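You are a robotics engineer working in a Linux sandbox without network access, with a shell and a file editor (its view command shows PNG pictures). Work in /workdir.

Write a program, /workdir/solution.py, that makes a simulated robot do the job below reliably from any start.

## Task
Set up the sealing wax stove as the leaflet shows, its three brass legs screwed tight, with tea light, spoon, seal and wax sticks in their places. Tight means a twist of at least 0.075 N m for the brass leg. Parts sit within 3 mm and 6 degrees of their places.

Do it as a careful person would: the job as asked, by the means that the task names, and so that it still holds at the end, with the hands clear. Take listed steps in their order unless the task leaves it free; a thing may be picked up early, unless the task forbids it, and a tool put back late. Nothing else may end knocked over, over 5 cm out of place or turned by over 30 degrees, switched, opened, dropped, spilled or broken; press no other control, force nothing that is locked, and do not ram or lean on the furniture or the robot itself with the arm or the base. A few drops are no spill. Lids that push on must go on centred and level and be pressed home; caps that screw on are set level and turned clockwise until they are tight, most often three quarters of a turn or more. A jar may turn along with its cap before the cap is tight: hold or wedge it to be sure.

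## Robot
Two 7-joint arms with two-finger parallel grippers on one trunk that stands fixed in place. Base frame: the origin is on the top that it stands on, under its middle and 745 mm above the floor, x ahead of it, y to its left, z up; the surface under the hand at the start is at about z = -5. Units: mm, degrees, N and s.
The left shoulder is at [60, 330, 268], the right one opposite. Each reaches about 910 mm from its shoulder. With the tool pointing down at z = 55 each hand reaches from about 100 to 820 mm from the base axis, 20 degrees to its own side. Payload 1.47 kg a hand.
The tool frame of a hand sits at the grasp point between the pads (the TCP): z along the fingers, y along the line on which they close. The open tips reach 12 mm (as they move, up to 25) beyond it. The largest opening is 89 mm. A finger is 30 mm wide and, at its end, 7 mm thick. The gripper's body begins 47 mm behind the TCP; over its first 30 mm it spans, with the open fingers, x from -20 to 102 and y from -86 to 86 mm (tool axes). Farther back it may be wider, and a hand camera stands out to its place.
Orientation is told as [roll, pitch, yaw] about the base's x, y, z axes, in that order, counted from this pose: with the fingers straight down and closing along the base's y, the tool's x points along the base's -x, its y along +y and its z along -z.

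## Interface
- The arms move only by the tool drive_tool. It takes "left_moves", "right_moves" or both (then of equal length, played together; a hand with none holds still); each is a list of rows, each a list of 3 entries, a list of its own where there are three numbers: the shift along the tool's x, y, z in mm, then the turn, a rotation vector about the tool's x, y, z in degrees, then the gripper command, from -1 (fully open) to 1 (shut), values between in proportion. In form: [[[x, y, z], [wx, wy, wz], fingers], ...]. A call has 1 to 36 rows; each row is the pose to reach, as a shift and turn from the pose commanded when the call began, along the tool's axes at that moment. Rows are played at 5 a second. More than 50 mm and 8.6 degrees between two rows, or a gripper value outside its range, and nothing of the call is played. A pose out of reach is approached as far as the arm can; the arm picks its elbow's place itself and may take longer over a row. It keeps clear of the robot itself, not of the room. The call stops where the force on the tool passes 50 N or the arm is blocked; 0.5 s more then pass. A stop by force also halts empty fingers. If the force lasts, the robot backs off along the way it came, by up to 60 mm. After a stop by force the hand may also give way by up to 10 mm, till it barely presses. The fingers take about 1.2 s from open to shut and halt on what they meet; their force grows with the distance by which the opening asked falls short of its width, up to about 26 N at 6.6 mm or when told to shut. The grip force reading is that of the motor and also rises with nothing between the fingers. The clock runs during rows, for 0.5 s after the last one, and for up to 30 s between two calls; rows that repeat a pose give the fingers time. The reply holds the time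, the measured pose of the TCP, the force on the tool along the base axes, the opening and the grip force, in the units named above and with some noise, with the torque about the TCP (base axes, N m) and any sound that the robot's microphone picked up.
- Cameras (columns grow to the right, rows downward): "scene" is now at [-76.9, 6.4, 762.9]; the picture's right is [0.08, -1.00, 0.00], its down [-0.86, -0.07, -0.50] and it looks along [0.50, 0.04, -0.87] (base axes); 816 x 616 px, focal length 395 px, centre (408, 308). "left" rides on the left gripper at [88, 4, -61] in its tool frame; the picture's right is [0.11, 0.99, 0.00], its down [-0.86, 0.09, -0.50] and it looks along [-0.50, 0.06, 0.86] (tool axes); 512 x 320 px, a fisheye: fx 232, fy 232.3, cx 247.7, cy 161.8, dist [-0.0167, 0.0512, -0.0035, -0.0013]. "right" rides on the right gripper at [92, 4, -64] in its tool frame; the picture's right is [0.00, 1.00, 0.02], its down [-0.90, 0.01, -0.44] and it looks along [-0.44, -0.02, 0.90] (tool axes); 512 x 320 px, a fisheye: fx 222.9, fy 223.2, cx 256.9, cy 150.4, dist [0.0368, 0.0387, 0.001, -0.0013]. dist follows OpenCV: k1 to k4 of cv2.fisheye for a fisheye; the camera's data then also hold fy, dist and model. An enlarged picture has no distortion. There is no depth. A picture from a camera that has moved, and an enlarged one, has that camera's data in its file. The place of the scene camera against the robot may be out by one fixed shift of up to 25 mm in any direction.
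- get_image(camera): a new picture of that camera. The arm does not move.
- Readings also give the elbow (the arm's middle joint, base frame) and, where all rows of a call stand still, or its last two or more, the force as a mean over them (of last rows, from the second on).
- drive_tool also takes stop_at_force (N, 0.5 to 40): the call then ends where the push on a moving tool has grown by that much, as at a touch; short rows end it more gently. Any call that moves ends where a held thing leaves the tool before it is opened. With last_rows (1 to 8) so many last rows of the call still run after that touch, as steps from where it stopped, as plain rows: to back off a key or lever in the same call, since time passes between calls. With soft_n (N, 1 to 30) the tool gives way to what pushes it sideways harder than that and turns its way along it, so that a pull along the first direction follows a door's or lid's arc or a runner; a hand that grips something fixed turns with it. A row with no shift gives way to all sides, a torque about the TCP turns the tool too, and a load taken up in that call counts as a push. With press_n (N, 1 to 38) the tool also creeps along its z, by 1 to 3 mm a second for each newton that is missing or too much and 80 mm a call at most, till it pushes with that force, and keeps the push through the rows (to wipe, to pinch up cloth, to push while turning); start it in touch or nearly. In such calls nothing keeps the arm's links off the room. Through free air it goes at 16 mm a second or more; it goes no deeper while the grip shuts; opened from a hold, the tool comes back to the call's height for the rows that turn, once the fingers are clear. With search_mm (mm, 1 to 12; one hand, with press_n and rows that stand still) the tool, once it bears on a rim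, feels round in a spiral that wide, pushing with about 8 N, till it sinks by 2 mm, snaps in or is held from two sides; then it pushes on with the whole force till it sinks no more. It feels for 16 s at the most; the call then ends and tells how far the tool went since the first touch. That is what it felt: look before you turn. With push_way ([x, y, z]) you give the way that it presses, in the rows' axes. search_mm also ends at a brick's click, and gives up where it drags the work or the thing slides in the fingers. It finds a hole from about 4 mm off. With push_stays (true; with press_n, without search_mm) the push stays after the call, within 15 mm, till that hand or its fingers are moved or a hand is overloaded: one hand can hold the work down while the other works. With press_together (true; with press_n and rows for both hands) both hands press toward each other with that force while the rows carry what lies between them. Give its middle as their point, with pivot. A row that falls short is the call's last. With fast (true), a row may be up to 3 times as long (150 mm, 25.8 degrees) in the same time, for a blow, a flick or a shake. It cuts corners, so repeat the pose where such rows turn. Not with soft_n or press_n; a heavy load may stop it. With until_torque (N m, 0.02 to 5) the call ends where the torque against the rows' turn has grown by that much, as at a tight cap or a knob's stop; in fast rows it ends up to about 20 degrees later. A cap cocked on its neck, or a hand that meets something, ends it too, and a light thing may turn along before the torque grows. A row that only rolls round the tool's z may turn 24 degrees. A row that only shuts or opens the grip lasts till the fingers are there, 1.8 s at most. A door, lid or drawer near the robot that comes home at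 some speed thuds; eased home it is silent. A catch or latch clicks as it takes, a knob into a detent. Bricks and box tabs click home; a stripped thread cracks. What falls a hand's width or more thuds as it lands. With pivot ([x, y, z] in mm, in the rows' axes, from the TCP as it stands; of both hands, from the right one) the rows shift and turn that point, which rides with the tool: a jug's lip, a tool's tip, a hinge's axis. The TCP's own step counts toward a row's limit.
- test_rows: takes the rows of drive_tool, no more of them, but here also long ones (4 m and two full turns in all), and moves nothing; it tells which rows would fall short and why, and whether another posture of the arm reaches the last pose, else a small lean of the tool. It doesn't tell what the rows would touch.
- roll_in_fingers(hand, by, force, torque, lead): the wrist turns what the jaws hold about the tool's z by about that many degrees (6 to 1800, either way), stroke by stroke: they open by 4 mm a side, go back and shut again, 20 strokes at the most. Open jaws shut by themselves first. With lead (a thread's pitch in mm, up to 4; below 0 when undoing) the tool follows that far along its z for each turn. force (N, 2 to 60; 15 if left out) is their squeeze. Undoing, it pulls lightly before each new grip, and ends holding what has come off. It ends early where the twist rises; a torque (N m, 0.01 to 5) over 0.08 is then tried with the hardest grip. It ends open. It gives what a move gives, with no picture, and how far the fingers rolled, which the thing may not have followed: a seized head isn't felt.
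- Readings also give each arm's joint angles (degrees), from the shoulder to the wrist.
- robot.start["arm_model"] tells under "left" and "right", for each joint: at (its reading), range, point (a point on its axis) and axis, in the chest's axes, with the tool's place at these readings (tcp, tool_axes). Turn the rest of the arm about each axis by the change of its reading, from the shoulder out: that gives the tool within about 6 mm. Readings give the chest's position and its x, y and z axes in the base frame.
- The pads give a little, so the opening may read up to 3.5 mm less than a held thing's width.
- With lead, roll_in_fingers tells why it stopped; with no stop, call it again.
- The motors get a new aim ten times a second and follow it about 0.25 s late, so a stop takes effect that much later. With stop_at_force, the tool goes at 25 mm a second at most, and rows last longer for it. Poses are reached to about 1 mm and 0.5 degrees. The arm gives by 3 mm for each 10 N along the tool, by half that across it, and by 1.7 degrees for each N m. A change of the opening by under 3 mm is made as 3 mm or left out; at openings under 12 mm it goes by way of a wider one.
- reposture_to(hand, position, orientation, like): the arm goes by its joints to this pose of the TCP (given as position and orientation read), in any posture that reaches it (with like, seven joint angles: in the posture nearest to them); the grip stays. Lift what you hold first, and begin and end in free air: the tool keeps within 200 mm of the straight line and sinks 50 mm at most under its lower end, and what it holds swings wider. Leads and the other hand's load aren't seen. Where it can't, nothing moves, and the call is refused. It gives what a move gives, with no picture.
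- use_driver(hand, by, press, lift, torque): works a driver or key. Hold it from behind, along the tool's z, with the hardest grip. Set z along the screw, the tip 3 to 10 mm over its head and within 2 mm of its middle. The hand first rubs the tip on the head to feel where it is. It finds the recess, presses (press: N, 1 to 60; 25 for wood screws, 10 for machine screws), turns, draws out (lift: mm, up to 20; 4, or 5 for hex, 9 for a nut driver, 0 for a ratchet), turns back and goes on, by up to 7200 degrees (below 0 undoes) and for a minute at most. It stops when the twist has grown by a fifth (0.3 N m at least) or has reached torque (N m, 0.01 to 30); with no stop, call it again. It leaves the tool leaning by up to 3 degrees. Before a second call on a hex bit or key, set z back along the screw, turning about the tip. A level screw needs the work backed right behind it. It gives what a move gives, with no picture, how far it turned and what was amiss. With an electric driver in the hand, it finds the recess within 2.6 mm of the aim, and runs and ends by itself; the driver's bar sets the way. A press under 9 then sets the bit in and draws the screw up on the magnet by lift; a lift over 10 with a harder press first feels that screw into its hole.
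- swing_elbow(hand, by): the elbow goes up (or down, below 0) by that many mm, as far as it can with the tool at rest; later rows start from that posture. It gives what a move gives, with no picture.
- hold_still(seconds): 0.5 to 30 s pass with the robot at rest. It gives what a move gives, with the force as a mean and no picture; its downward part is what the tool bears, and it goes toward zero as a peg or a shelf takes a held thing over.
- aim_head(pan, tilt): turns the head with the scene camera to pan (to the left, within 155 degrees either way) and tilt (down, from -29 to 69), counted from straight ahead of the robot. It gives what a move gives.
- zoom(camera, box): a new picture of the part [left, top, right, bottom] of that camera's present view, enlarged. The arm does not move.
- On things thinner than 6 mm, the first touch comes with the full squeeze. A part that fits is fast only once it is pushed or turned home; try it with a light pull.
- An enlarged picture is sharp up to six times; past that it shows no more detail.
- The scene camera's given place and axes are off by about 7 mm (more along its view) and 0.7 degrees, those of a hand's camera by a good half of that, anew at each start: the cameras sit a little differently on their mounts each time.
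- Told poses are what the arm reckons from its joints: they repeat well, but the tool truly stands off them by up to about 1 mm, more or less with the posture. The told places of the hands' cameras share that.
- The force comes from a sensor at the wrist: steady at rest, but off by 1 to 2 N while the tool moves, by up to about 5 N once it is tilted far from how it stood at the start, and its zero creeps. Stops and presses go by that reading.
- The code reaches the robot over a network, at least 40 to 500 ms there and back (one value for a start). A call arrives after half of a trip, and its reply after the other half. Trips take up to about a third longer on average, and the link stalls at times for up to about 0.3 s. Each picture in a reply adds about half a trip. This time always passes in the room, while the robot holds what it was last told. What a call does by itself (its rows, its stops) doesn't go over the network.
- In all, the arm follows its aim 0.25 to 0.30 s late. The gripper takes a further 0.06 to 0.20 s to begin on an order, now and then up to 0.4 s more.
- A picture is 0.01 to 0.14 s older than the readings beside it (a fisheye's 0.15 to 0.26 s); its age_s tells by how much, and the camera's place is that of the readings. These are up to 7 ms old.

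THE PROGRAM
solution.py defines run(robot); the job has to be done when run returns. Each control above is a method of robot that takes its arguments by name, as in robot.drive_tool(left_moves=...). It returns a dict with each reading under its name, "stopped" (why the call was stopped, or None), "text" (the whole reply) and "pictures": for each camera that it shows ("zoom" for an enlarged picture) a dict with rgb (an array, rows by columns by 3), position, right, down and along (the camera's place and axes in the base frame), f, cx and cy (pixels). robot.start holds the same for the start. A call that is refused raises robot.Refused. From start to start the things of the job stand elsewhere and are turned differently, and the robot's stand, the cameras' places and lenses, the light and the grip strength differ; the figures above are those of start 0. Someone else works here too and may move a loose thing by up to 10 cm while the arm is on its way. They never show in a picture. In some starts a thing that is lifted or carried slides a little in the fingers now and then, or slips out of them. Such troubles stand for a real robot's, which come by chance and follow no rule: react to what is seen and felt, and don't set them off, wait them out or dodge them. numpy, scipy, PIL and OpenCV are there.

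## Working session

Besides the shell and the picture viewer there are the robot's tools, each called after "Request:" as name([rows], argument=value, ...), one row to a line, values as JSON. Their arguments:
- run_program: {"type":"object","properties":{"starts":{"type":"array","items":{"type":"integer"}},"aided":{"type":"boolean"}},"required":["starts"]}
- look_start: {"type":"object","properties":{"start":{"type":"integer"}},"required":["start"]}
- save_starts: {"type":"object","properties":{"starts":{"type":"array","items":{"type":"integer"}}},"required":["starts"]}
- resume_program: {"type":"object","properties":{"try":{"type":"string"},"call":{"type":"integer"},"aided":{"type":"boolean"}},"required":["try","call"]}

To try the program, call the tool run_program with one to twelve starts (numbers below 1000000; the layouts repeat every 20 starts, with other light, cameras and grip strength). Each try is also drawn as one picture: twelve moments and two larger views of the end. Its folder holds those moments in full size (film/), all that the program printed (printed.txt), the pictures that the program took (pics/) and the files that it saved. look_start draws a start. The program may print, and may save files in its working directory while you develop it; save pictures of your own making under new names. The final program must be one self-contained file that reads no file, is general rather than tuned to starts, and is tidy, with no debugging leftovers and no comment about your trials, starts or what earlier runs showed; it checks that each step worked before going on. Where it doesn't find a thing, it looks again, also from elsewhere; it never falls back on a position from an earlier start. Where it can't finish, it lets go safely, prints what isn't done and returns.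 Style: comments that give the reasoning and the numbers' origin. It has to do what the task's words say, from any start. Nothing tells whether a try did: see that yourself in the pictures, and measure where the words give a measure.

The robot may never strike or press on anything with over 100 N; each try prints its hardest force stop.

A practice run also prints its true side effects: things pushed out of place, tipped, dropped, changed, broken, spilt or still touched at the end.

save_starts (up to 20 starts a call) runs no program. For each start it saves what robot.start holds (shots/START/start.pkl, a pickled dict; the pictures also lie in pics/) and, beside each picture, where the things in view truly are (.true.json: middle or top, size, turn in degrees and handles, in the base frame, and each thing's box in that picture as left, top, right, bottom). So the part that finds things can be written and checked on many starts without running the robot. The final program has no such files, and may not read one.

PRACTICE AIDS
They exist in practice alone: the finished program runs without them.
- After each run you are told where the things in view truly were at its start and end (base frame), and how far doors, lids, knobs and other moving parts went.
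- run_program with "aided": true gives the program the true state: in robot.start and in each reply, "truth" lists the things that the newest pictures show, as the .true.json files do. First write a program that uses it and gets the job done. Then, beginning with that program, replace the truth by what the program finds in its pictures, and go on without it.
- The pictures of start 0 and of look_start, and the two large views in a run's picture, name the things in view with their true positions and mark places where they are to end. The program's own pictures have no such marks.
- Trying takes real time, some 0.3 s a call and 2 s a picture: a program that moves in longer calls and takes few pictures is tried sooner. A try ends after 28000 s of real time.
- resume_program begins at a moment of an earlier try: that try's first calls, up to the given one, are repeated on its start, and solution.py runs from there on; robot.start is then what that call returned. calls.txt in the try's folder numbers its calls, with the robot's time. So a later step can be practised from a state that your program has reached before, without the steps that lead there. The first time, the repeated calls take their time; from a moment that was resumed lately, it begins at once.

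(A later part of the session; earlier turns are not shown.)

```bash
cd /workdir && cat src/job.py
```

```text
def leeway(bench, thing, ways, width):
    """For each way of the hand, (cost, opening): the widest opening round this width that leaves room to spare."""
    ways = np.reshape(ways, (-1, 3, 4, 4))
    ways = np.concatenate([ways, (ways[:, 1:] + ways[:, :-1]) / 2], 1)
    others = [solid for solid in bench.solids(thing) if solid not in bench.floors]
    costs, openings = np.full(len(ways), np.inf), np.zeros(len(ways))
    open_cases = np.arange(len(ways))
    for play, price in ((16, 0), (8, 5), (4.5, 14)):
        if len(open_cases):
            opening = min(width + play, WIDE)
            shape = np.r_[hand_spheres(opening), hand_spheres(width)]
            shape[shape[:, 3] > 12, 3] += 3  # the gripper's body is known less well than its fingers
            spheres = carried(ways[open_cases], shape)
            room, floor = gaps(spheres, others, 8.0).min((1, 2)), gaps(spheres, bench.floors, 2.0).min((1, 2))
            enough = (room > 0.8 - bench.whim / 25) & (floor > 0.5)  # after setbacks, a brush is worth the try
            cost = np.where(enough, price + 0.8 * (8 - room) ** 2, np.inf)
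            better = cost < costs[open_cases]
            costs[open_cases[better]], openings[open_cases[better]] = cost[better], opening
            open_cases = open_cases[(cost > 5) & (np.minimum(room, floor) > -7)]
    return zip(costs, openings)


def picks(bench, thing):
    """(cost, way, grip, width, opening, fit for seating) for each hold that the hand has room for, the best first."""
    if not thing.upright:
        thing.pose = alike(thing, thing.pose, pose(axes=np.array([Z, np.cross(thing.pose[:3, 2], Z), 0 * Z]).T))
    top = apply(thing.pose, thing.points)[:, 2].max()
    found = []
    for cost, hold, width, seats in thing.holds():
        tools = [tool for tool in thing.pose @ np.array(thing.turns()) @ hold
                 if tool[2, 2] < -0.42 and abs(tool[2, 1]) < 0.53]
        ways = []
        for tool in tools:
            # Out between the pads until the tips clear the part, then back along the fingers.
            up = unit(Z - tool[:3, 1] * tool[2, 1])
            tips = apply(tool, [(x, 0, tip_reach(width)) for x in (-16, 16)])[:, 2].min()
            near = shifted(tool, up * max(top - tips + 5, 18))
            ways.append([shifted(near, 25 * Z - 40 * tool[:3, 2]), near, tool])
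        for way, (price, opening) in zip(ways, leeway(bench, thing, ways, width)):
            if price < np.inf:
                tool = way[2]
                price += 50 * abs(tool[2, 1]) + sum(45 * (np.abs(tool - miss) < [0.2, 0.2, 0.2, 5]).all()
                                                    for miss in thing.misses)
                found.append((cost + price, way, inv(tool) @ thing.pose, width, opening, seats))
    return bench.ranked(found)


def seat_goals(thing):
    return [(0, thing.seat @ turn) for turn in thing.turns()]


def spot_goals(bench, thing, upright):
    """(cost, pose) for setting a part down on bare, roomy places of the mat, standing or lying."""
    axes, height = max(thing.rests, key=lambda rest: (rest[0][2, 2] > 0.5) == upright)
    rest = pose(Z * height * thing.scale - axes @ thing.middle * [1, 1, 0], axes)
    spots = bench.on_board(list(product(range(-280, 281, 35), range(-100, 141, 30), [-22])))
    others = [solid for solid in bench.solids(thing) if solid not in bench.floors[:2]]
    room = gaps(as_spheres(spots + 8 * Z), others, 90.0)
    room -= np.hypot(*apply(rest, thing.points)[:, :2].T).max()
    cost = 0.05 * np.linalg.norm(spots - thing.seat[:3, 3], axis=1) + 0.4 * np.maximum(0, 55 - room)
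    chosen = []
    for i in np.argsort(cost):
        if room[i] > 15 and len(chosen) < 6 and all(np.linalg.norm(spots[i] - spots[j]) > 60 for j in chosen):
            chosen.append(i)
    goals = [(cost[i], shifted(pose(axes=axes) @ rest, spots[i])) for i in chosen for axes in rot(Z, range(0, 360, 20))]
    # To stand up one that lies, the hand leans over its top end: that should point sideways and into free room.
    free = gaps(as_spheres([apply(at, 130 * Z) + 40 * Z for _, at in goals]), others, 110.0)
    return [(cost + 15 * abs(at[0, 2]) + 0.4 * (110 - room), at) for (cost, at), room in zip(goals, free)]


def placing(bench, arm, thing, grip, width, goals, seating):
    """(cost, q, arm, way, goal, opening) for the best of the goals that the arm can bring the part to, or None."""
    near = 10 + thing.entry * seating
    above = max(near + 25, 90 + (bench.base.pose - thing.seat)[2, 3]) if seating else 55  # 90 clears the fork
    ways = [[shifted(goal @ inv(grip), Z * up) for up in (above, near, 0)] for _, goal in goals]
    scene_eye, options = camera_pose(bench.camera.lens)[:3, 3], []
    for (cost, goal), way, (price, opening) in zip(goals, ways, leeway(bench, thing, ways, width)):
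        if price < np.inf:
            # The scene camera should see the part in the hand too, and from another side than the hand's camera.
            points = apply(way[1] @ grip, thing.points[::7])
            seen = in_sight(scene_eye, points, carried(way[1], hand_spheres(width))).mean()
            along = unit(scene_eye - points[0]) @ unit((way[1] @ arm.bracket)[:3, 3] - points[0])
            lean = np.degrees(np.arccos(np.clip(-way[1][2, 2], -1, 1)))  # a level hand needs a long way round
            cost += price + 30 * (1 - seen) + 40 * max(0, along - 0.5) + max(0, lean - 47)
            options.append((cost, arm, way, goal, opening))
    if seating and type(thing) is Leg and len(options) < len(goals):
        return None  # the hand has to turn right round there
    return bench.cheapest(options, np.r_[hand_spheres(width), carried(grip, thing.spheres())], bench.solids(thing))


def plan(bench, thing, holds, goals, seating):
    """(q, arm, way, grip, width, opening) for the best pick from which one of the goals can be reached, or None."""
    solids, placings, blocked, found = bench.solids(), {}, set(), []
    for cost, way, grip, width, opening, seats in holds:
        if len(found) > 40 or found and cost > found[0][1] + 25:
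            break
        for arm in bench.arms if seats or not seating else []:
            # Holds that differ only by a turn about the vertical place alike; those that only shift reach alike.
            kind = (arm, width, *np.round((goals[0][1] @ inv(grip))[2], 2), round(np.linalg.norm(grip[:3, 3])),
                    round(grip[0, 3]))
            bearing = (arm, *np.round(way[2][:3, :3], 2).flat)
            if bearing in blocked or not placings.get(kind, True):
                continue
            posture = arm.posture_for(way, hand_spheres(opening), solids)
            if not posture:
                blocked.add(bearing)
                continue
            if kind not in placings:
                placings[kind] = placing(bench, arm, thing, grip, width, goals, seating)
            if placings[kind]:
                stretch = 0.04 * np.linalg.norm(thing.centre - arm.chain.point[0])
                found.append((cost + 0.2 * posture[0] + placings[kind][0] + stretch, cost,
                              posture[1], arm, way, grip, width, opening))
    return min(found, key=first)[2:] if found else None


def last_look(bench, thing, arm):
    """How far the part lies from where the hand expects it. At this distance the arm's own error drops out."""
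    view, solids = bench.look(arm, thing.centre, thing.radius + 20), bench.solids(thing)
    at = fit(thing, [view], thing.pose, (3, 3, 0.01, 0.01, 0.01, 0.3), solids)
    shift, across = apply(at - thing.pose, thing.middle), arm.aim[:3, 1]
    judge(bench, "near", thing, [view], at, rating_of(thing, [view], at, solids))  # DEV
    if not thing.upright:  # the camera may look along it, and only the way across it matters
        shift = across * (shift @ across)
    if rating_of(thing, [view], at, solids) < 0.21 or np.linalg.norm(shift) > 3.5:  # a bare place rates about 0.1
        raise Trouble(f"the {thing.name} is no longer where it was")
    return shift


def close_on(arm, thing, width, opening):
    """Grip a part. A stick that is taken askew wedges in its holder, so the jaws turn the way that it twists them."""
    for _ in range(4):
        zero = arm.read("torque")[2]
        # Far enough under its width for the full squeeze, yet not shut, as the tips go deeper on their way.
        arm.drive(opening=max(width - 11, 0))
        torque = arm.read("torque")[2] - zero
        askew = abs(torque) > 0.025  # N m, twice the sensor's noise
        if -4.5 < arm.opening - width < (0.7 if askew else 3):
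            return
        arm.drive(opening=opening)
        if not askew:
            break
        arm.drive(pose(thing.centre, rot(Z, 8 * np.sign(torque))) @ shifted(arm.aim, -thing.centre))
    raise Trouble(f"the fingers missed the {thing.name}")


def pick(bench, thing, q, arm, way, grip, width, opening):
    above, near, tool = way
    note("pick", thing.name, arm.hand, tool[:3, 3], orientation_of(tool[:3, :3]), "open", opening, "q", q)  # DEV
    thing.misses.append(tool)  # until it has worked
    arm.other.rest()
    arm.drive(opening=opening)
    arm.travel(q, way)
    arm.approach(above, near)
    try:
        shift = last_look(bench, thing, arm)
        for aside in np.outer((0, 1.2, -1.2), tool[:3, 1]):  # the ring leaves the jaws less than a millimetre of room
            arm.settle_at(shifted(near, shift + aside))
            arm.touch(shifted(tool, shift + aside), 2.5)
            if np.linalg.norm((arm.measured() - tool)[:3, 3] - shift - aside) < 2.5:
                break
            arm.drive(shifted(near, shift + aside), step=5)
        else:
            raise Trouble(f"the fingers met something beside the {thing.name}")
        close_on(arm, thing, width, opening)
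        clasp = arm.aim
        arm.held, arm.grip, thing.pose = thing, grip, None
        arm.nominal = grip  # DEV
        if arm.touch(shifted(clasp, (near - tool)[:3, 3]), 5):  # a part that jams in its holder would lift the board
            arm.touch(clasp)
            arm.held, thing.pose = None, tool @ grip
            arm.drive(opening=opening)
            raise Trouble(f"the {thing.name} is stuck")
        thing.misses = []
    finally:
        arm.withdraw(shifted(arm.aim, (near - tool)[:3, 3] * (near - arm.aim)[2, 3] / (near - tool)[2, 3]), above)


def sighting(bench, eye, arm, seating):
    """A view of the held part; over the base it is shifted to fit the base itself. Gives the shift too."""
    thing, at = arm.held, arm.measured() @ arm.grip
    view = bench.look(eye, apply(at, thing.middle / 2), thing.radius + 35)
    stray = np.zeros(3)
    if seating:
        thing.pose, base = at, bench.base
        stray = (base.pose - fit(base, [view], base.pose, (1, 1, 0.01, 0.001, 0.001, 0.001), bench.solids(),
                                 (2.5, 1.5, 1)))[:3, 3]
        thing.pose, view.told = None, shifted(view.told, stray)
    return view, stray


def in_fingers(thing, views, tool, grip, opening, solids):
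    """(rating, pose) of a held part if it has kept its place in the fingers, and the same if it has slid."""
    at = tool @ grip
    # It slides and turns in the plane of the pads.
    shifts = np.array(list(product(np.arange(-12, 12.1, 1.5), [0], np.arange(-12, 15.1, 1.5)))) @ tool[:3, :3].T
    pads, tried = tool @ pose((0, 0, tip_reach(opening) - 6 - thing.swivel)), []
    for pitch, roll in product(range(-24, 25, 6), range(-thing.swivel, thing.swivel + 1, 4)):
        turned = pads @ pose(axes=from_rotvec([roll, pitch, 0])) @ inv(pads) @ at
        ratings = sum(rate(thing, view, turned, shifts, 1.5, solids) for view in views)
        tried.append((ratings.max(), shifted(turned, shifts[ratings.argmax()])))
    starts = [at] + [start for _, start in sorted(tried, key=first)[-2:]]
    spread = (5, 0.4 + thing.swivel / 4, 5, 1 + thing.swivel / 2, 8, 3)
    return (best_fit(thing, views, [at], (0.7, 0.3, 0.4, 0.2, 0.3, 0.5), solids, tool[:3, :3]),
            best_fit(thing, views, starts, spread, solids, tool[:3, :3]))


def weigh_up(bench, arm, seating):
    """Correct arm.grip by what the cameras show; gives how far the arm truly stands from its told place."""
    thing, solids = arm.held.off_the_mat(), bench.solids()
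    own, stray = sighting(bench, arm, arm, seating)
    views, tool = [own, sighting(bench, None, arm, seating)[0]], shifted(arm.measured(), stray)
    if seating:
        try:
            points = apply(tool @ arm.grip, thing.points[thing.points[:, 2] < 10][::5])
            bench.hover(points, distance=250, arms=[arm.other], abeam=tool[:3, 1])
            views.append(sighting(bench, arm.other, arm, seating)[0])
        except Trouble:
            note("no side view")  # DEV
            pass
        arm.other.rest()
    kept, slid = in_fingers(thing, views, tool, arm.grip, arm.opening, solids)
    own_gain = rating_of(thing, [own], slid[1], solids) / rating_of(thing, [own], kept[1], solids)
    rating, at = slid if slid[0] > 1.1 * kept[0] and own_gain > 1.12 else kept
    judge(bench, "held", arm.held, views, at, rating)  # DEV
    change = inv(tool) @ at @ inv(arm.grip)  # DEV
    note("grip change", apply(inv(tool) @ at - arm.grip, thing.middle), rotvec(change[:3, :3]), "kept %.2f slid %.2f own %.2f" % (kept[0], slid[0], own_gain))  # DEV
    arm.grip = inv(tool) @ at
    return stray


def line_up(bench, arm, goal, height, seating):
    """Bring the held part to a height straight over the goal; gives the tool's told pose with the part at the goal."""
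    thing = arm.held
    for _ in range(4):
        stray = weigh_up(bench, arm, seating)
        now = arm.measured() @ arm.grip
        wanted = shifted(alike(thing, goal, now), -stray)
        tool = wanted @ inv(arm.grip)
        off, turned = apart(thing, shifted(wanted, height * Z), now)
        note("line up", off, turned)  # DEV
        if turned > 25:
            raise Trouble(f"the {thing.name} has turned too far in the fingers")
        arm.settle_at(shifted(tool, height * Z))
        if off < 2 and turned < 2:
            break
    return tool


def put(bench, arm, width, goals, seating):
    """Carry the held part to the best of the goals, lower it until it bears, and let go."""
    thing = arm.held
    choice = placing(bench, arm, thing, arm.grip, width, goals, seating)
    if not choice:
        raise Trouble(f"no room to set the {thing.name} down")
    _, q, _, way, goal, opening = choice
    above, near, tool = way
    note("put", thing.name, seating, tool[:3, 3], orientation_of(tool[:3, :3]), "open", opening, "q", q)  # DEV
    height = (near - tool)[2, 3]
    arm.other.rest()
    arm.travel(q, way)
    arm.approach(above, near)
    try:
        if seating:
            insert(bench, arm, goal, height)
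        else:
            tool = line_up(bench, arm, goal, height, False)
            arm.touch(shifted(tool, -10 * Z))
            note("short of mat", (arm.measured() - tool)[2, 3])  # DEV
            if (arm.measured() - tool)[2, 3] > 6:
                raise Trouble(f"something lies where the {thing.name} was to go")
        if seating and type(thing) is Leg:
            screw(arm, thing)
        arm.held, thing.pose = None, goal
        arm.drive(opening=opening)
    finally:
        rise = max((above - arm.aim)[2, 3], height + 15)
        arm.withdraw(shifted(arm.aim, (height + 15) * Z), shifted(arm.aim, rise * Z))


def insert(bench, arm, goal, height):
    """Lower the held part into its seat; where it lands on the rim, feel round for the way in."""
    thing = arm.held
    proud = 5 if type(thing) is Leg else 2.3  # a leg sinks only to the start of its thread, 3.3 mm above its seat
    for _ in range(3):
        tool = line_up(bench, arm, goal, height, True)
        arm.touch(shifted(tool, -2.5 * Z))
        note("short of seat", arm.measured()[2, 3] - tool[2, 3])  # DEV
        if (arm.measured() - tool)[2, 3] > proud:
            arm.drive(settle=2, press_n=6, search_mm=2.5, push_way=(-arm.aim[2, :3]).tolist())
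            note("short of seat after search", arm.measured()[2, 3] - tool[2, 3])  # DEV
        if (arm.measured() - tool)[2, 3] <= proud:
            return
        arm.drive(shifted(tool, height * Z), step=4)
    raise Trouble(f"the {thing.name} does not go into its seat")


TIGHT = 0.1  # N m: the 0.075 that the task asks for, and the wrist sensor's noise


def twist(arm, leg):
    """Turn a leg on with the full grip until the pads slip on it; gives the twist that it stood."""
    arm.drive(opening=leg.width + 8)
    if arm.spare_roll() < 60:
        arm.drive(arm.aim @ pose(axes=rot(Z, -60)), turn=20)
    arm.wait(2)
    zero, twists = arm.read("torque")[2], []
    arm.drive(opening=0)
    for _ in range(7):
        arm.drive(arm.aim @ pose(axes=rot(Z, 7)), turn=3.5, settle=0)
        twists.append(arm.read("torque")[2] - zero)
    arm.drive(opening=leg.width + 8)
    note("twist", np.array(twists), np.mean(twists[2:]))  # DEV
    return np.mean(twists[2:])


def screw(arm, leg):
    """Screw tight the leg that the hand has just set on its stud; its thread is about three turns long."""
    # A quarter turn about the stud lets the thread take before the fingers let go to centre themselves.
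    stud, start = pose((arm.measured() @ arm.grip)[:3, 3]), arm.aim
    arm.play([stud @ pose(-Z * turn / 360, rot(Z, -turn)) @ inv(stud) @ start
              for turn in np.linspace(0, np.clip(arm.spare_roll(), 1, 90), 16)[1:]], until_torque=0.12)
    arm.held, leg.pose = None, leg.seat
    arm.drive(opening=leg.width + 10)
    hold = next(leg.holds())[1]
    arm.settle_at(alike(leg, stud, arm.aim @ inv(hold)) @ hold)
    rolled = 0
    for _ in range(3):  # a call rolls for a minute, about 1000 degrees; the pitch is a millimetre
        reply = arm.move("roll_in_fingers", None, hand=arm.hand, by=1800, lead=leg.scale, torque=TIGHT)
        rolled += reply["fingers rolled"]
        if reply["stopped"]:
            if rolled < 500:  # stiff so early, it sits cocked on its stud
                break
            if twist(arm, leg) > 0.85 * TIGHT or "torque asked" in reply["stopped"]:
                leg.done = True
                return
    arm.move("roll_in_fingers", None, hand=arm.hand, by=-min(rolled + 360, 1800), lead=-leg.scale)
    arm.drive(opening=leg.width - 11)
    if arm.opening > leg.width - 4:
        arm.held, arm.grip, leg.pose = leg, inv(hold), None
    raise Trouble(f"the {leg.name} does not screw tight")


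def is_seated(bench, thing):
    """Whether close views from several sides show the part in its place, well within the 3 mm and 6 degrees asked."""
    bench.check_base()
    solids, views = bench.solids(thing), []
    upper = apply(thing.seat, thing.points[thing.points[:, 2] > thing.middle[2]][::9])
    starts = [thing.seat, shifted(thing.seat, 0.7 * thing.entry * Z)]
    for _ in range(4):
        views.append(bench.look(bench.hover(upper, views, but=thing), thing.centre, thing.radius + 35))
        if len(views) > 1:
            rating, at = best_fit(thing.off_the_mat(), views, starts, (2, 2, 3, 3, 3, 4), solids)
            judge(bench, "seated", thing, views, at, rating)  # DEV
            note("seated?", apply(at - thing.seat, thing.middle), apart(thing, at, thing.seat)[1])  # DEV
            if rating > 0.33 and np.less(apart(thing, at, thing.seat), (2.5, 5)).all():  # seated, it rates about 0.5
                return True
    return False


def set_aside(bench, thing):
    """Move a part to a roomy spot on the mat, standing if the hand can manage that. Gives whether it was moved."""
    holds = picks(bench, thing)
    # It is never laid down, and from a roomy spot it is moved only to stand it up.
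    for upright in (True, False)[:2 - int(thing.upright) - int(thing.parked)]:
        goals = spot_goals(bench, thing, upright)
        choice = plan(bench, thing, holds, goals, False) if goals else None
        if choice:
            pick(bench, thing, *choice)
            put(bench, choice[1], choice[4], goals, False)
            thing.parked_at = thing.centre
            return True
    return False


def advance(bench, thing):
    """One pick and place that brings a part nearer to its seat: into it, upright, or with more room round it."""
    bench.check_base()
    bench.check_others(thing)
    bench.locate(thing)
    choice = plan(bench, thing, picks(bench, thing), seat_goals(thing), True) if thing.upright else None
    if choice:
        pick(bench, thing, *choice)
        put(bench, choice[1], choice[4], seat_goals(thing), True)
        thing.done = thing.done or is_seated(bench, thing)
    elif not set_aside(bench, thing):
        for other in bench.neighbours(thing, thing.seat if thing.parked and thing.upright else thing.pose):
            if not other.parked:
                bench.locate(other)
                if set_aside(bench, other):
                    return
        thing.parked_at = None
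        raise Trouble(f"no hand can bring the {thing.name} to its seat")


def clear_hands(bench):
    """Set down whatever a hand still holds: on a bare spot if it gets there, else gently right below."""
    for arm, attempt in product(bench.arms, range(5)):
        thing = arm.held
        with suppress(Trouble):
            if thing and attempt < 4:
                bench.whim = 20 * attempt
                bench.check_base()
                bench.check_others(thing)
                weigh_up(bench, arm, False)
                goals = spot_goals(bench, thing, True) + [(cost + 60, at) for cost, at in spot_goals(bench, thing, False)]
                put(bench, arm, arm.opening, goals, False)
            elif thing:
                start = arm.aim
                arm.touch(shifted(start, -start[2, 3] * Z), 4)
                arm.held, thing.lost_at = None, arm.aim[:3, 3]
                arm.drive(opening=min(arm.opening + 8, WIDE))
                arm.drive(start)
    with suppress(Trouble):
        bench.rest()


def seat_all(bench, things):
    """Seat parts among which the order is free; one that gives trouble waits for the others."""
    for _ in range(16 * len(things)):
        thing = min((thing for thing in things if not thing.done), key=lambda thing: thing.setbacks, default=None)
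        if thing is None:
            return
        if thing.setbacks > 6:
            break
        try:
            bench.whim = min(20 * thing.setbacks, 60)
            advance(bench, thing)
        except Trouble as trouble:
            print(f"Setback: {trouble}.")
            note("TROUBLE", trouble)  # DEV
            thing.setbacks += not isinstance(trouble, Slip)  # a slip says nothing against the way chosen
            clear_hands(bench)
    raise Trouble(f"the {things[0].name} cannot be seated")


def still_seated(bench, thing):
    """A quick look by the scene camera, and close ones only if that leaves doubt."""
    view = bench.look(None, thing.centre, 110)
    rating = rating_of(thing, [view], thing.seat, bench.solids(thing), 1.2)
    judge(bench, "still", thing, [view], thing.seat, rating)  # DEV
    return rating > thing.sure or is_seated(bench, thing)


def set_up_stove(bench):
    for pan in (0, 20, -20, None):
        try:
            bench.set_up()
            break
        except Trouble as trouble:
            if pan is None:
                raise
            print(f"Setback: {trouble}.")
            note("TROUBLE", trouble)  # DEV
            bench.whim += 20
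            bench.turn_head(pan)
    things = bench.things
    for _ in range(3):
        for step in (things[:3], things[3:4], things[4:5], things[5:6], things[6:7], things[7:]):  # as in the leaflet
            seat_all(bench, step)
        bench.rest()
        bench.check_base()
        # Later work can only have disturbed what lies open; the spoon vouches for the ring that it rests on.
        for thing in things[5:]:
            thing.done = still_seated(bench, thing)
        if all(thing.done for thing in things):
            break


def run(robot):
    bench = Bench(robot)
    try:
        set_up_stove(bench)
    except Trouble as trouble:
        print(f"Giving up: {trouble}.")
        note("GIVING UP", trouble)  # DEV
    except Exception:  # DEV
        note("CRASH", traceback.format_exc()); print("CRASH"); STATE["limit"] = 10**9  # DEV
    finish(bench)  # DEV
    if bench.fixed:
        clear_hands(bench)
    left = [thing.name for thing in bench.things if not thing.done] if bench.things else ["all parts"]
    print(f"Not in place: {', '.join(left)}." if left else "The stove is set up.")
```

```bash
cd /workdir && cat src/bench.py
```

```text
BENCH_EDGE = list(product((-450, -150, 150, 450), [-380]))  # in the board's frame: the strip behind the robot's feet


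class Bench:
    """The robot at its bench: what it knows of the things there, and how it looks for them."""

    def __init__(self, robot):
        self.robot, self.readings = robot, dict(robot.start)
        self.arms = [Arm(self, "left"), Arm(self, "right")]
        self.camera = Camera("scene", robot.start["pictures"]["scene"])
        self.things, self.fixed = [], []
        self.rng = np.random.default_rng(0)
        self.whim = 0.0  # chance added to the costs of all choices after a setback, so that they do not just repeat

    def call(self, name, **arguments):
        try:
            reply = getattr(self.robot, name)(**arguments)
        except self.robot.Refused as refusal:
            note("REFUSED", name, refusal)  # DEV
            raise Refusal(str(refusal)) from None
        self.readings.update(reply)
        trace(self, name, arguments, reply)  # DEV
        return reply

    def lay_out(self, frame, scale):
        self.base, self.board = Base("base", scale), Board("board", scale)
        self.base.pose = self.board.pose = frame
        self.move_base(np.eye(4))

    def move_base(self, by):
        """Take note that the base has moved, with the seats and all that sits in them."""
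        self.base.pose = by @ self.base.pose
        board, base = self.board.solids(), self.base.solids()
        self.floors = [board[0], board[-1], base[0]]
        self.fixed = MAST + FEET + walls(pose(self.on_board((0, 20, -22)), self.board.pose[:3, :3])) + board + base
        for thing in self.things:
            thing.seat = by @ thing.seat
            thing.pose = thing.seat if thing.done else thing.pose

    def on_board(self, points):
        """Points of the board's frame, at the kit's scale, in the robot's."""
        return apply(self.board.pose, np.multiply(points, self.board.scale))

    def solids(self, but=None):
        """All that the hand must keep off. Until the parts are known, that is a layer as tall as the tallest."""
        if not self.things:
            return self.fixed + [Solid(self.base.pose, (-600, -400, -40), (600, 200, 60))]
        return self.fixed + [solid for thing in self.known(but) for solid in thing.solids()]

    def known(self, but=None):
        return [thing for thing in self.things if thing.pose is not None and thing is not but]

    def neighbours(self, thing, at):
        """The loose parts that a hand and its camera may meet at a part in a pose, the nearest first."""
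        spheres = carried(at, thing.spheres())
        others = [(gaps(spheres, other.solids(), 200.0).min(), other) for other in self.known(thing) if not other.done]
        return [other for gap, other in sorted(others, key=first) if gap < 160]

    def ranked(self, options):
        """The options (cost, ...) from the cheapest on."""
        return sorted([(cost + self.whim * self.rng.random(), *more) for cost, *more in options], key=first)

    def cheapest(self, options, shape, solids):
        """(cost, q, arm, way, ...) for the best option (cost, arm, way, ...) that its arm has a posture for, or None."""
        found = []
        for cost, arm, way, *more in self.ranked(options)[:150]:
            if len(found) > 7 or found and cost > min(map(first, found)) - 2:
                break
            posture = arm.posture_for(way, arm.shape() if shape is None else shape, solids)
            if posture:
                found.append((cost + 0.2 * posture[0], posture[1], arm, way, *more))
        return min(found, key=first, default=None)

    def look(self, arm, centre, radius):
        """An enlarged view of a ball, by an arm's camera or, with None, by the scene camera."""
        if arm:
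            arm.wait(0.5)  # a picture is up to a quarter second older than the readings
        camera = arm.camera if arm else self.camera
        told = arm.measured() @ arm.bracket if arm else camera_pose(camera.lens)
        reply = self.call("zoom", camera=camera.name, box=camera.box(told, centre, radius))
        return View(reply["pictures"]["zoom"], camera, np.concatenate([each.spheres(False) for each in self.arms]))

    def rest(self):
        """Both arms out of the way; where one blocks the other's way, the other goes first."""
        left, right = self.arms
        try:
            right.rest()
        except Trouble:
            left.rest()
            right.rest()
        left.rest()

    def hover(self, points, unlike=(), distance=205, arms=None, but=None, abeam=0 * Z):
        """Bring a hand's camera to where it sees the points, from another side than the views in unlike."""
        centre, solids, blinds = points.mean(0), self.solids(), self.solids(but)
        options = []
        for arm in arms or self.arms:
            shape, now, other = arm.shape(), arm.measured(), arm.other.spheres(False)[:None if arm.other.held else 0]
            away = unit((centre - arm.chain.point[0]) * [1, 1, 0])
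            for yaw, farther, lean in product(range(0, 360, 30), (0, 60, 130), (0, -18, 18)):
                axes = rot(Z, yaw) @ DOWN @ rot(Y, lean - 38 * abeam.any())
                eye = centre - axes @ arm.bracket[:3, 2] * (distance + farther)
                tool = pose(eye - axes @ arm.bracket[:3, 3], axes)
                if gaps(carried(tool, shape), solids).min() < TRAVEL_MARGIN:
                    continue
                cost = (0.15 * farther + 0.6 * abs(lean) + 0.05 * (centre - arm.chain.point[0]) @ away
                        + 0.02 * np.linalg.norm((tool - now)[:3, 3]) + 2 * np.linalg.norm((tool - now)[:3, :3])
                        - 200 * abs(unit(eye - centre) @ abeam)
                        + 80 * (1 - in_sight(eye, points, other, blinds).mean())
                        + sum(250 * max(0, unit(eye - centre) @ unit(view.eye - centre) - 0.75) for view in unlike))
                options.append((cost, arm, [tool]))
        choice = self.cheapest(options, None, solids)
        if not choice:
            raise Trouble("no hand can look there")
        _, q, arm, way = choice
        arm.other.rest()
        arm.travel(q, way)
        return arm

    def set_up(self):
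        """Find the base, calibrate the three cameras on it, and find the parts."""
        self.things, view = [], View(self.camera.lens, self.camera)
        self.lay_out(spot_base(view, rough_base(view)), USUAL_SCALE)
        self.rest()
        scene = [self.look(None, self.on_board((0, 0, 0)), radius) for radius in (330, 150)]
        self.lay_out(spot_base(scene[0], rough_base(scene[0])), USUAL_SCALE)
        views = []
        for arm in self.arms:
            arm.camera.mount = np.eye(4)
            # Over both ends of the base, or a camera's twist could not be told from the base's.
            for x, distance in ((-70, 205), (70, 205), (0, 270), (0, 205)):
                own = [view for view in views if view.camera is arm.camera]
                self.hover(self.on_board([(x, 0, 0)]), own, distance, [arm])
                views.append(self.look(arm, self.on_board((0, 0, 0)), 135))
        self.lay_out(*calibrate(views, scene, self.base.pose))
        note("calib", self.base.pose[:3, 3], self.base.scale)  # DEV
        self.things = unpack(self.base)
        self.survey()
        top = np.mean([self.feel_base(arm) for arm in self.arms])
        self.lay_out(*calibrate(views, scene, self.base.pose, top))
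        note("calib", self.base.pose[:3, 3], self.base.scale)  # DEV
        self.things = unpack(self.base)
        self.survey()
        self.sweep()

    def turn_head(self, pan):
        self.call("aim_head", pan=pan, tilt=60)  # the board lies about 60 degrees down from the head
        self.camera = Camera("scene", self.call("get_image", camera="scene")["pictures"]["scene"])

    def feel_base(self, arm):
        """The height of the base's top, by a light touch of the finger tips on a bare corner of it."""
        opening, solids = 14.0, self.solids()
        shape, options = hand_spheres(opening), []
        for place, yaw in product(((-80, -34, 0), (-80, 34, 0), (5, -34, 0), (5, 34, 0)), (0, 180)):
            tool = pose(self.on_board(place) + Z * tip_reach(opening), self.base.pose[:3, :3] @ rot(Z, yaw) @ DOWN)
            room = gaps(carried(shifted(tool, 12 * Z), shape), solids).min()
            options += [(40 - 3 * room, arm, [shifted(tool, 95 * Z), tool])] * int(room > 4)
        choice = self.cheapest(options, shape, solids)
        if not choice:
            raise Trouble("no room to touch the base")
        _, q, _, (above, tool) = choice
        arm.other.rest()
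        arm.travel(q, [above, tool])
        arm.drive(opening=opening)
        arm.drive(shifted(tool, 13 * Z), step=10)
        if not arm.touch(shifted(tool, -12 * Z)):
            raise Trouble("the base is not where it was seen")
        top = arm.measured()[2, 3] - tip_reach(arm.opening)
        note("felt", arm.hand, top)  # DEV
        arm.drive(above)
        arm.drive(opening=WIDE)
        return top

    def lost(self):
        return [thing for thing in self.things if thing.pose is None and all(a.held is not thing for a in self.arms)]

    def taken(self, thing, view, at):
        """Whether what shows at this pose is some other, known part."""
        middle = view.project(apply(at, thing.middle)).tolist()
        for other in self.known(thing):
            if {material for material, _ in other.pieces} & {thing.pieces[0][0]}:
                hull = cv2.convexHull(view.project(apply(other.pose, other.points)).astype(np.float32))
                if cv2.pointPolygonTest(hull, middle, False) > 0:
                    return True
        return False

    def pick_out(self, views):
        """Give each lost part its best pose in these views, the clearest sightings first."""
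        kinds = {thing.name: thing for thing in self.lost()}.values()
        sightings = [(rating - kind.sure, kind.name, view, at) for kind in kinds for view in views
                     for rating, at in search(kind, view, self.floors, self.solids(), 3 if type(kind) is Leg else 1)]
        for margin, name, view, at in sorted(sightings, key=first, reverse=True):
            thing = next((thing for thing in self.lost() if thing.name == name), None)
            if thing and margin > 0.05 and not self.taken(thing, view, at):
                if all(np.linalg.norm(apply(at, thing.middle) - place) > 12 for place in thing.not_at):
                    thing.pose = at
                    judge(self, "found", thing, [view], at, margin + thing.sure)  # DEV

    def survey(self):
        """Look for the lost parts with the scene camera: on and near the board, then over the rest of the bench."""
        self.rest()
        for places in (product((-310, 0, 310), (-170, 70)), [*product((-540, 520), (-170, 70)), *BENCH_EDGE]):
            if self.lost():
                self.pick_out([self.look(None, self.on_board((x, y, 0)), 155) for x, y in places])

    def sweep(self):
        """Look for parts that are still lost with the hands' cameras.

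        The likeliest places come first: hidden from the scene camera, and near the board or where a part went missing.
        """
        points = self.on_board(list(product(range(-640, 561, 40), range(-420, 241, 40), [-15])))
        spheres = np.concatenate([arm.spheres() for arm in self.arms])
        hidden = ~in_sight(camera_pose(self.camera.lens)[:3, 3], points, spheres + [0, 0, 0, 15], self.solids())
        odds = np.exp(-np.maximum(self.floors[0].distance(points), 0) / 70)
        for place in [thing.lost_at for thing in self.lost() if thing.lost_at is not None]:
            odds += 3 * np.exp(-np.linalg.norm((points - place)[:, :2], axis=1) / 110)
        odds *= (0.15 + hidden) * (odds > 0.05)
        close = np.linalg.norm(points[:, None] - points, axis=-1) < 100
        for _ in range(24):
            if not self.lost() or not odds.any():
                break
            best = ((close @ odds) * (odds > 0)).argmax()
            try:
                view = self.look(self.hover(points[close[best] & (odds > 0)], distance=290), points[best], 150)
                odds[view.sees(points, self.solids()) & view.inside(view.project(points), 70)] = 0
                self.pick_out([view])
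            except Trouble:
                odds[close[best]] *= 0.3
            odds[best] = 0

    def seek_perched(self, thing):
        """Look from three sides where a part went missing, in case it has fallen onto the stove or another part."""
        centre, views = np.r_[thing.lost_at[:2], self.floors[0].top + 50], []
        for _ in range(3):
            views.append(self.look(self.hover(np.array([centre + 30 * Z]), views, 240), centre, 120))
        places = centre + np.mgrid[-112:113:4, -112:113:4, -56:57:4].reshape(3, -1).T
        rating, at = max(search_perched(thing, views, places, self.solids()), key=first, default=(0, pose(centre)))
        judge(self, "perched", thing, views, at, rating)  # DEV
        if rating > 0.8 * thing.sure:
            thing.pose = at

    def check_base(self):
        """Follow the base, which only stands on the mat: screwing the legs walks it by a millimetre or two."""
        base, solids = self.base, self.solids()
        view = self.look(None, base.pose[:3, 3], 150)
        at = fit(base, [view], base.pose, (5, 5, 0.001, 0.001, 0.001, 2), solids, (6, 4, 2.5, 1.5, 1))
        if rating_of(base, [view], at, solids) < 0.3:  # hidden, or pushed a long way
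            self.rest()
            view = self.look(None, base.pose[:3, 3], 230)
            solids = [solid for solid in solids if solid.distance(base.pose[:3, 3]) > 110]
            at = fit(base, [view], seek_base(base, view, base.pose, 30), (5, 5, 0.001, 0.001, 0.001, 2), solids)
        note("base", (at - self.board.pose)[:3, 3], rating_of(base, [view], at, solids))  # DEV
        if rating_of(base, [view], at, solids) > max(0.3, rating_of(base, [view], base.pose, solids)):
            self.move_base(at @ inv(base.pose))

    def check_others(self, but):
        """Notice from one scene picture whether any other loose part has left its place, and find it again."""
        view = self.look(None, self.on_board((0, -40, 0)), 330)
        for thing in self.known(but):
            solids = self.solids(thing)
            if not thing.done and view.sees(carried(thing.pose, thing.spheres())[:, :3], solids).mean() > 0.8:
                if rating_of(thing, [view], thing.pose, solids, 3) < 0.6 * thing.sure:
                    note("gone", thing.name)  # DEV
                    thing.lost_at, thing.pose = thing.centre, None
                    self.survey()

    def locate(self, thing):
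        """Measure a part's pose, and its neighbours', from two close views."""
        for _ in range(5):
            if thing.pose is None:
                self.survey()
                if thing.pose is None and thing.lost_at is not None:
                    self.seek_perched(thing)
                self.sweep()
            if thing.pose is None:
                thing.not_at = []
                raise Trouble(f"the {thing.name} is nowhere to be seen")
            solids, points = self.solids(thing), carried(thing.pose, thing.spheres())[:, :3]
            views = []
            for _ in range(2):
                arm = self.hover(points, views, but=thing)
                views.append(self.look(arm, thing.centre, thing.radius + 45))
            found = [triangulate(thing, pair, at, self.floors, solids) for pair in (views, views[::-1])
                     for _, at in search(thing, pair[0], self.floors, solids, 1)]
            found.append(triangulate(thing, views, thing.pose, self.floors, solids))
            found = [(rating, at) for rating, at in found if not self.taken(thing, views[1], at)
                     and thing.plausible(views[1], at) and rating_of(thing, views[1:], at, solids) > 0.7 * thing.sure]
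            rating, at = max(found, key=first, default=(0, thing.pose))
            judge(self, "locate", thing, views, at, rating)  # DEV
            if rating < thing.sure:
                thing.not_at.append(thing.centre)
                thing.lost_at, thing.pose = thing.centre if thing.lost_at is None else thing.lost_at, None
                self.pick_out([self.look(arm, points.mean(0), 150)])
                continue
            moved, thing.pose = apart(thing, at, thing.pose)[0], at
            if moved > 35:  # it lies at the border of these views
                continue
            for other in self.neighbours(thing, at):
                if np.linalg.norm(other.centre - thing.centre) < thing.radius + 40:  # within these views
                    rating, at = triangulate(other, views, other.pose, self.floors, self.solids(other))
                    if rating > other.sure and not self.taken(other, views[1], at):
                        other.pose = at
            thing.lost_at, thing.not_at = None, []
            return
        raise Trouble(f"the {thing.name} does not show clearly")


def unpack(base):
    """The parts in the leaflet's order, each with its seat on the base."""
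    s = base.scale
    kit = [(Leg("brass leg", s), STOVE_PLACE + place) for place in LEG_PLACES] + [
        (TeaLight("tea light", s), STOVE_PLACE - 8 * Z),
        (Ring("stove ring", s), STOVE_PLACE + 45 * Z),  # on the legs' shoulders
        (Spoon("spoon", s), STOVE_PLACE + 44 * Z),  # its flange on the ring, its handle in the fork
        (Seal("seal", s), SEAL_PLACE - Seal.entry * Z),
        (Stick("red", s), STICK_PLACES[0] - Stick.entry * Z),
        (Stick("blue", s), STICK_PLACES[1] - Stick.entry * Z),
    ]
    for thing, place in kit:
        thing.seat = base.pose @ pose(place * s)
    return [thing for thing, _ in kit]
```

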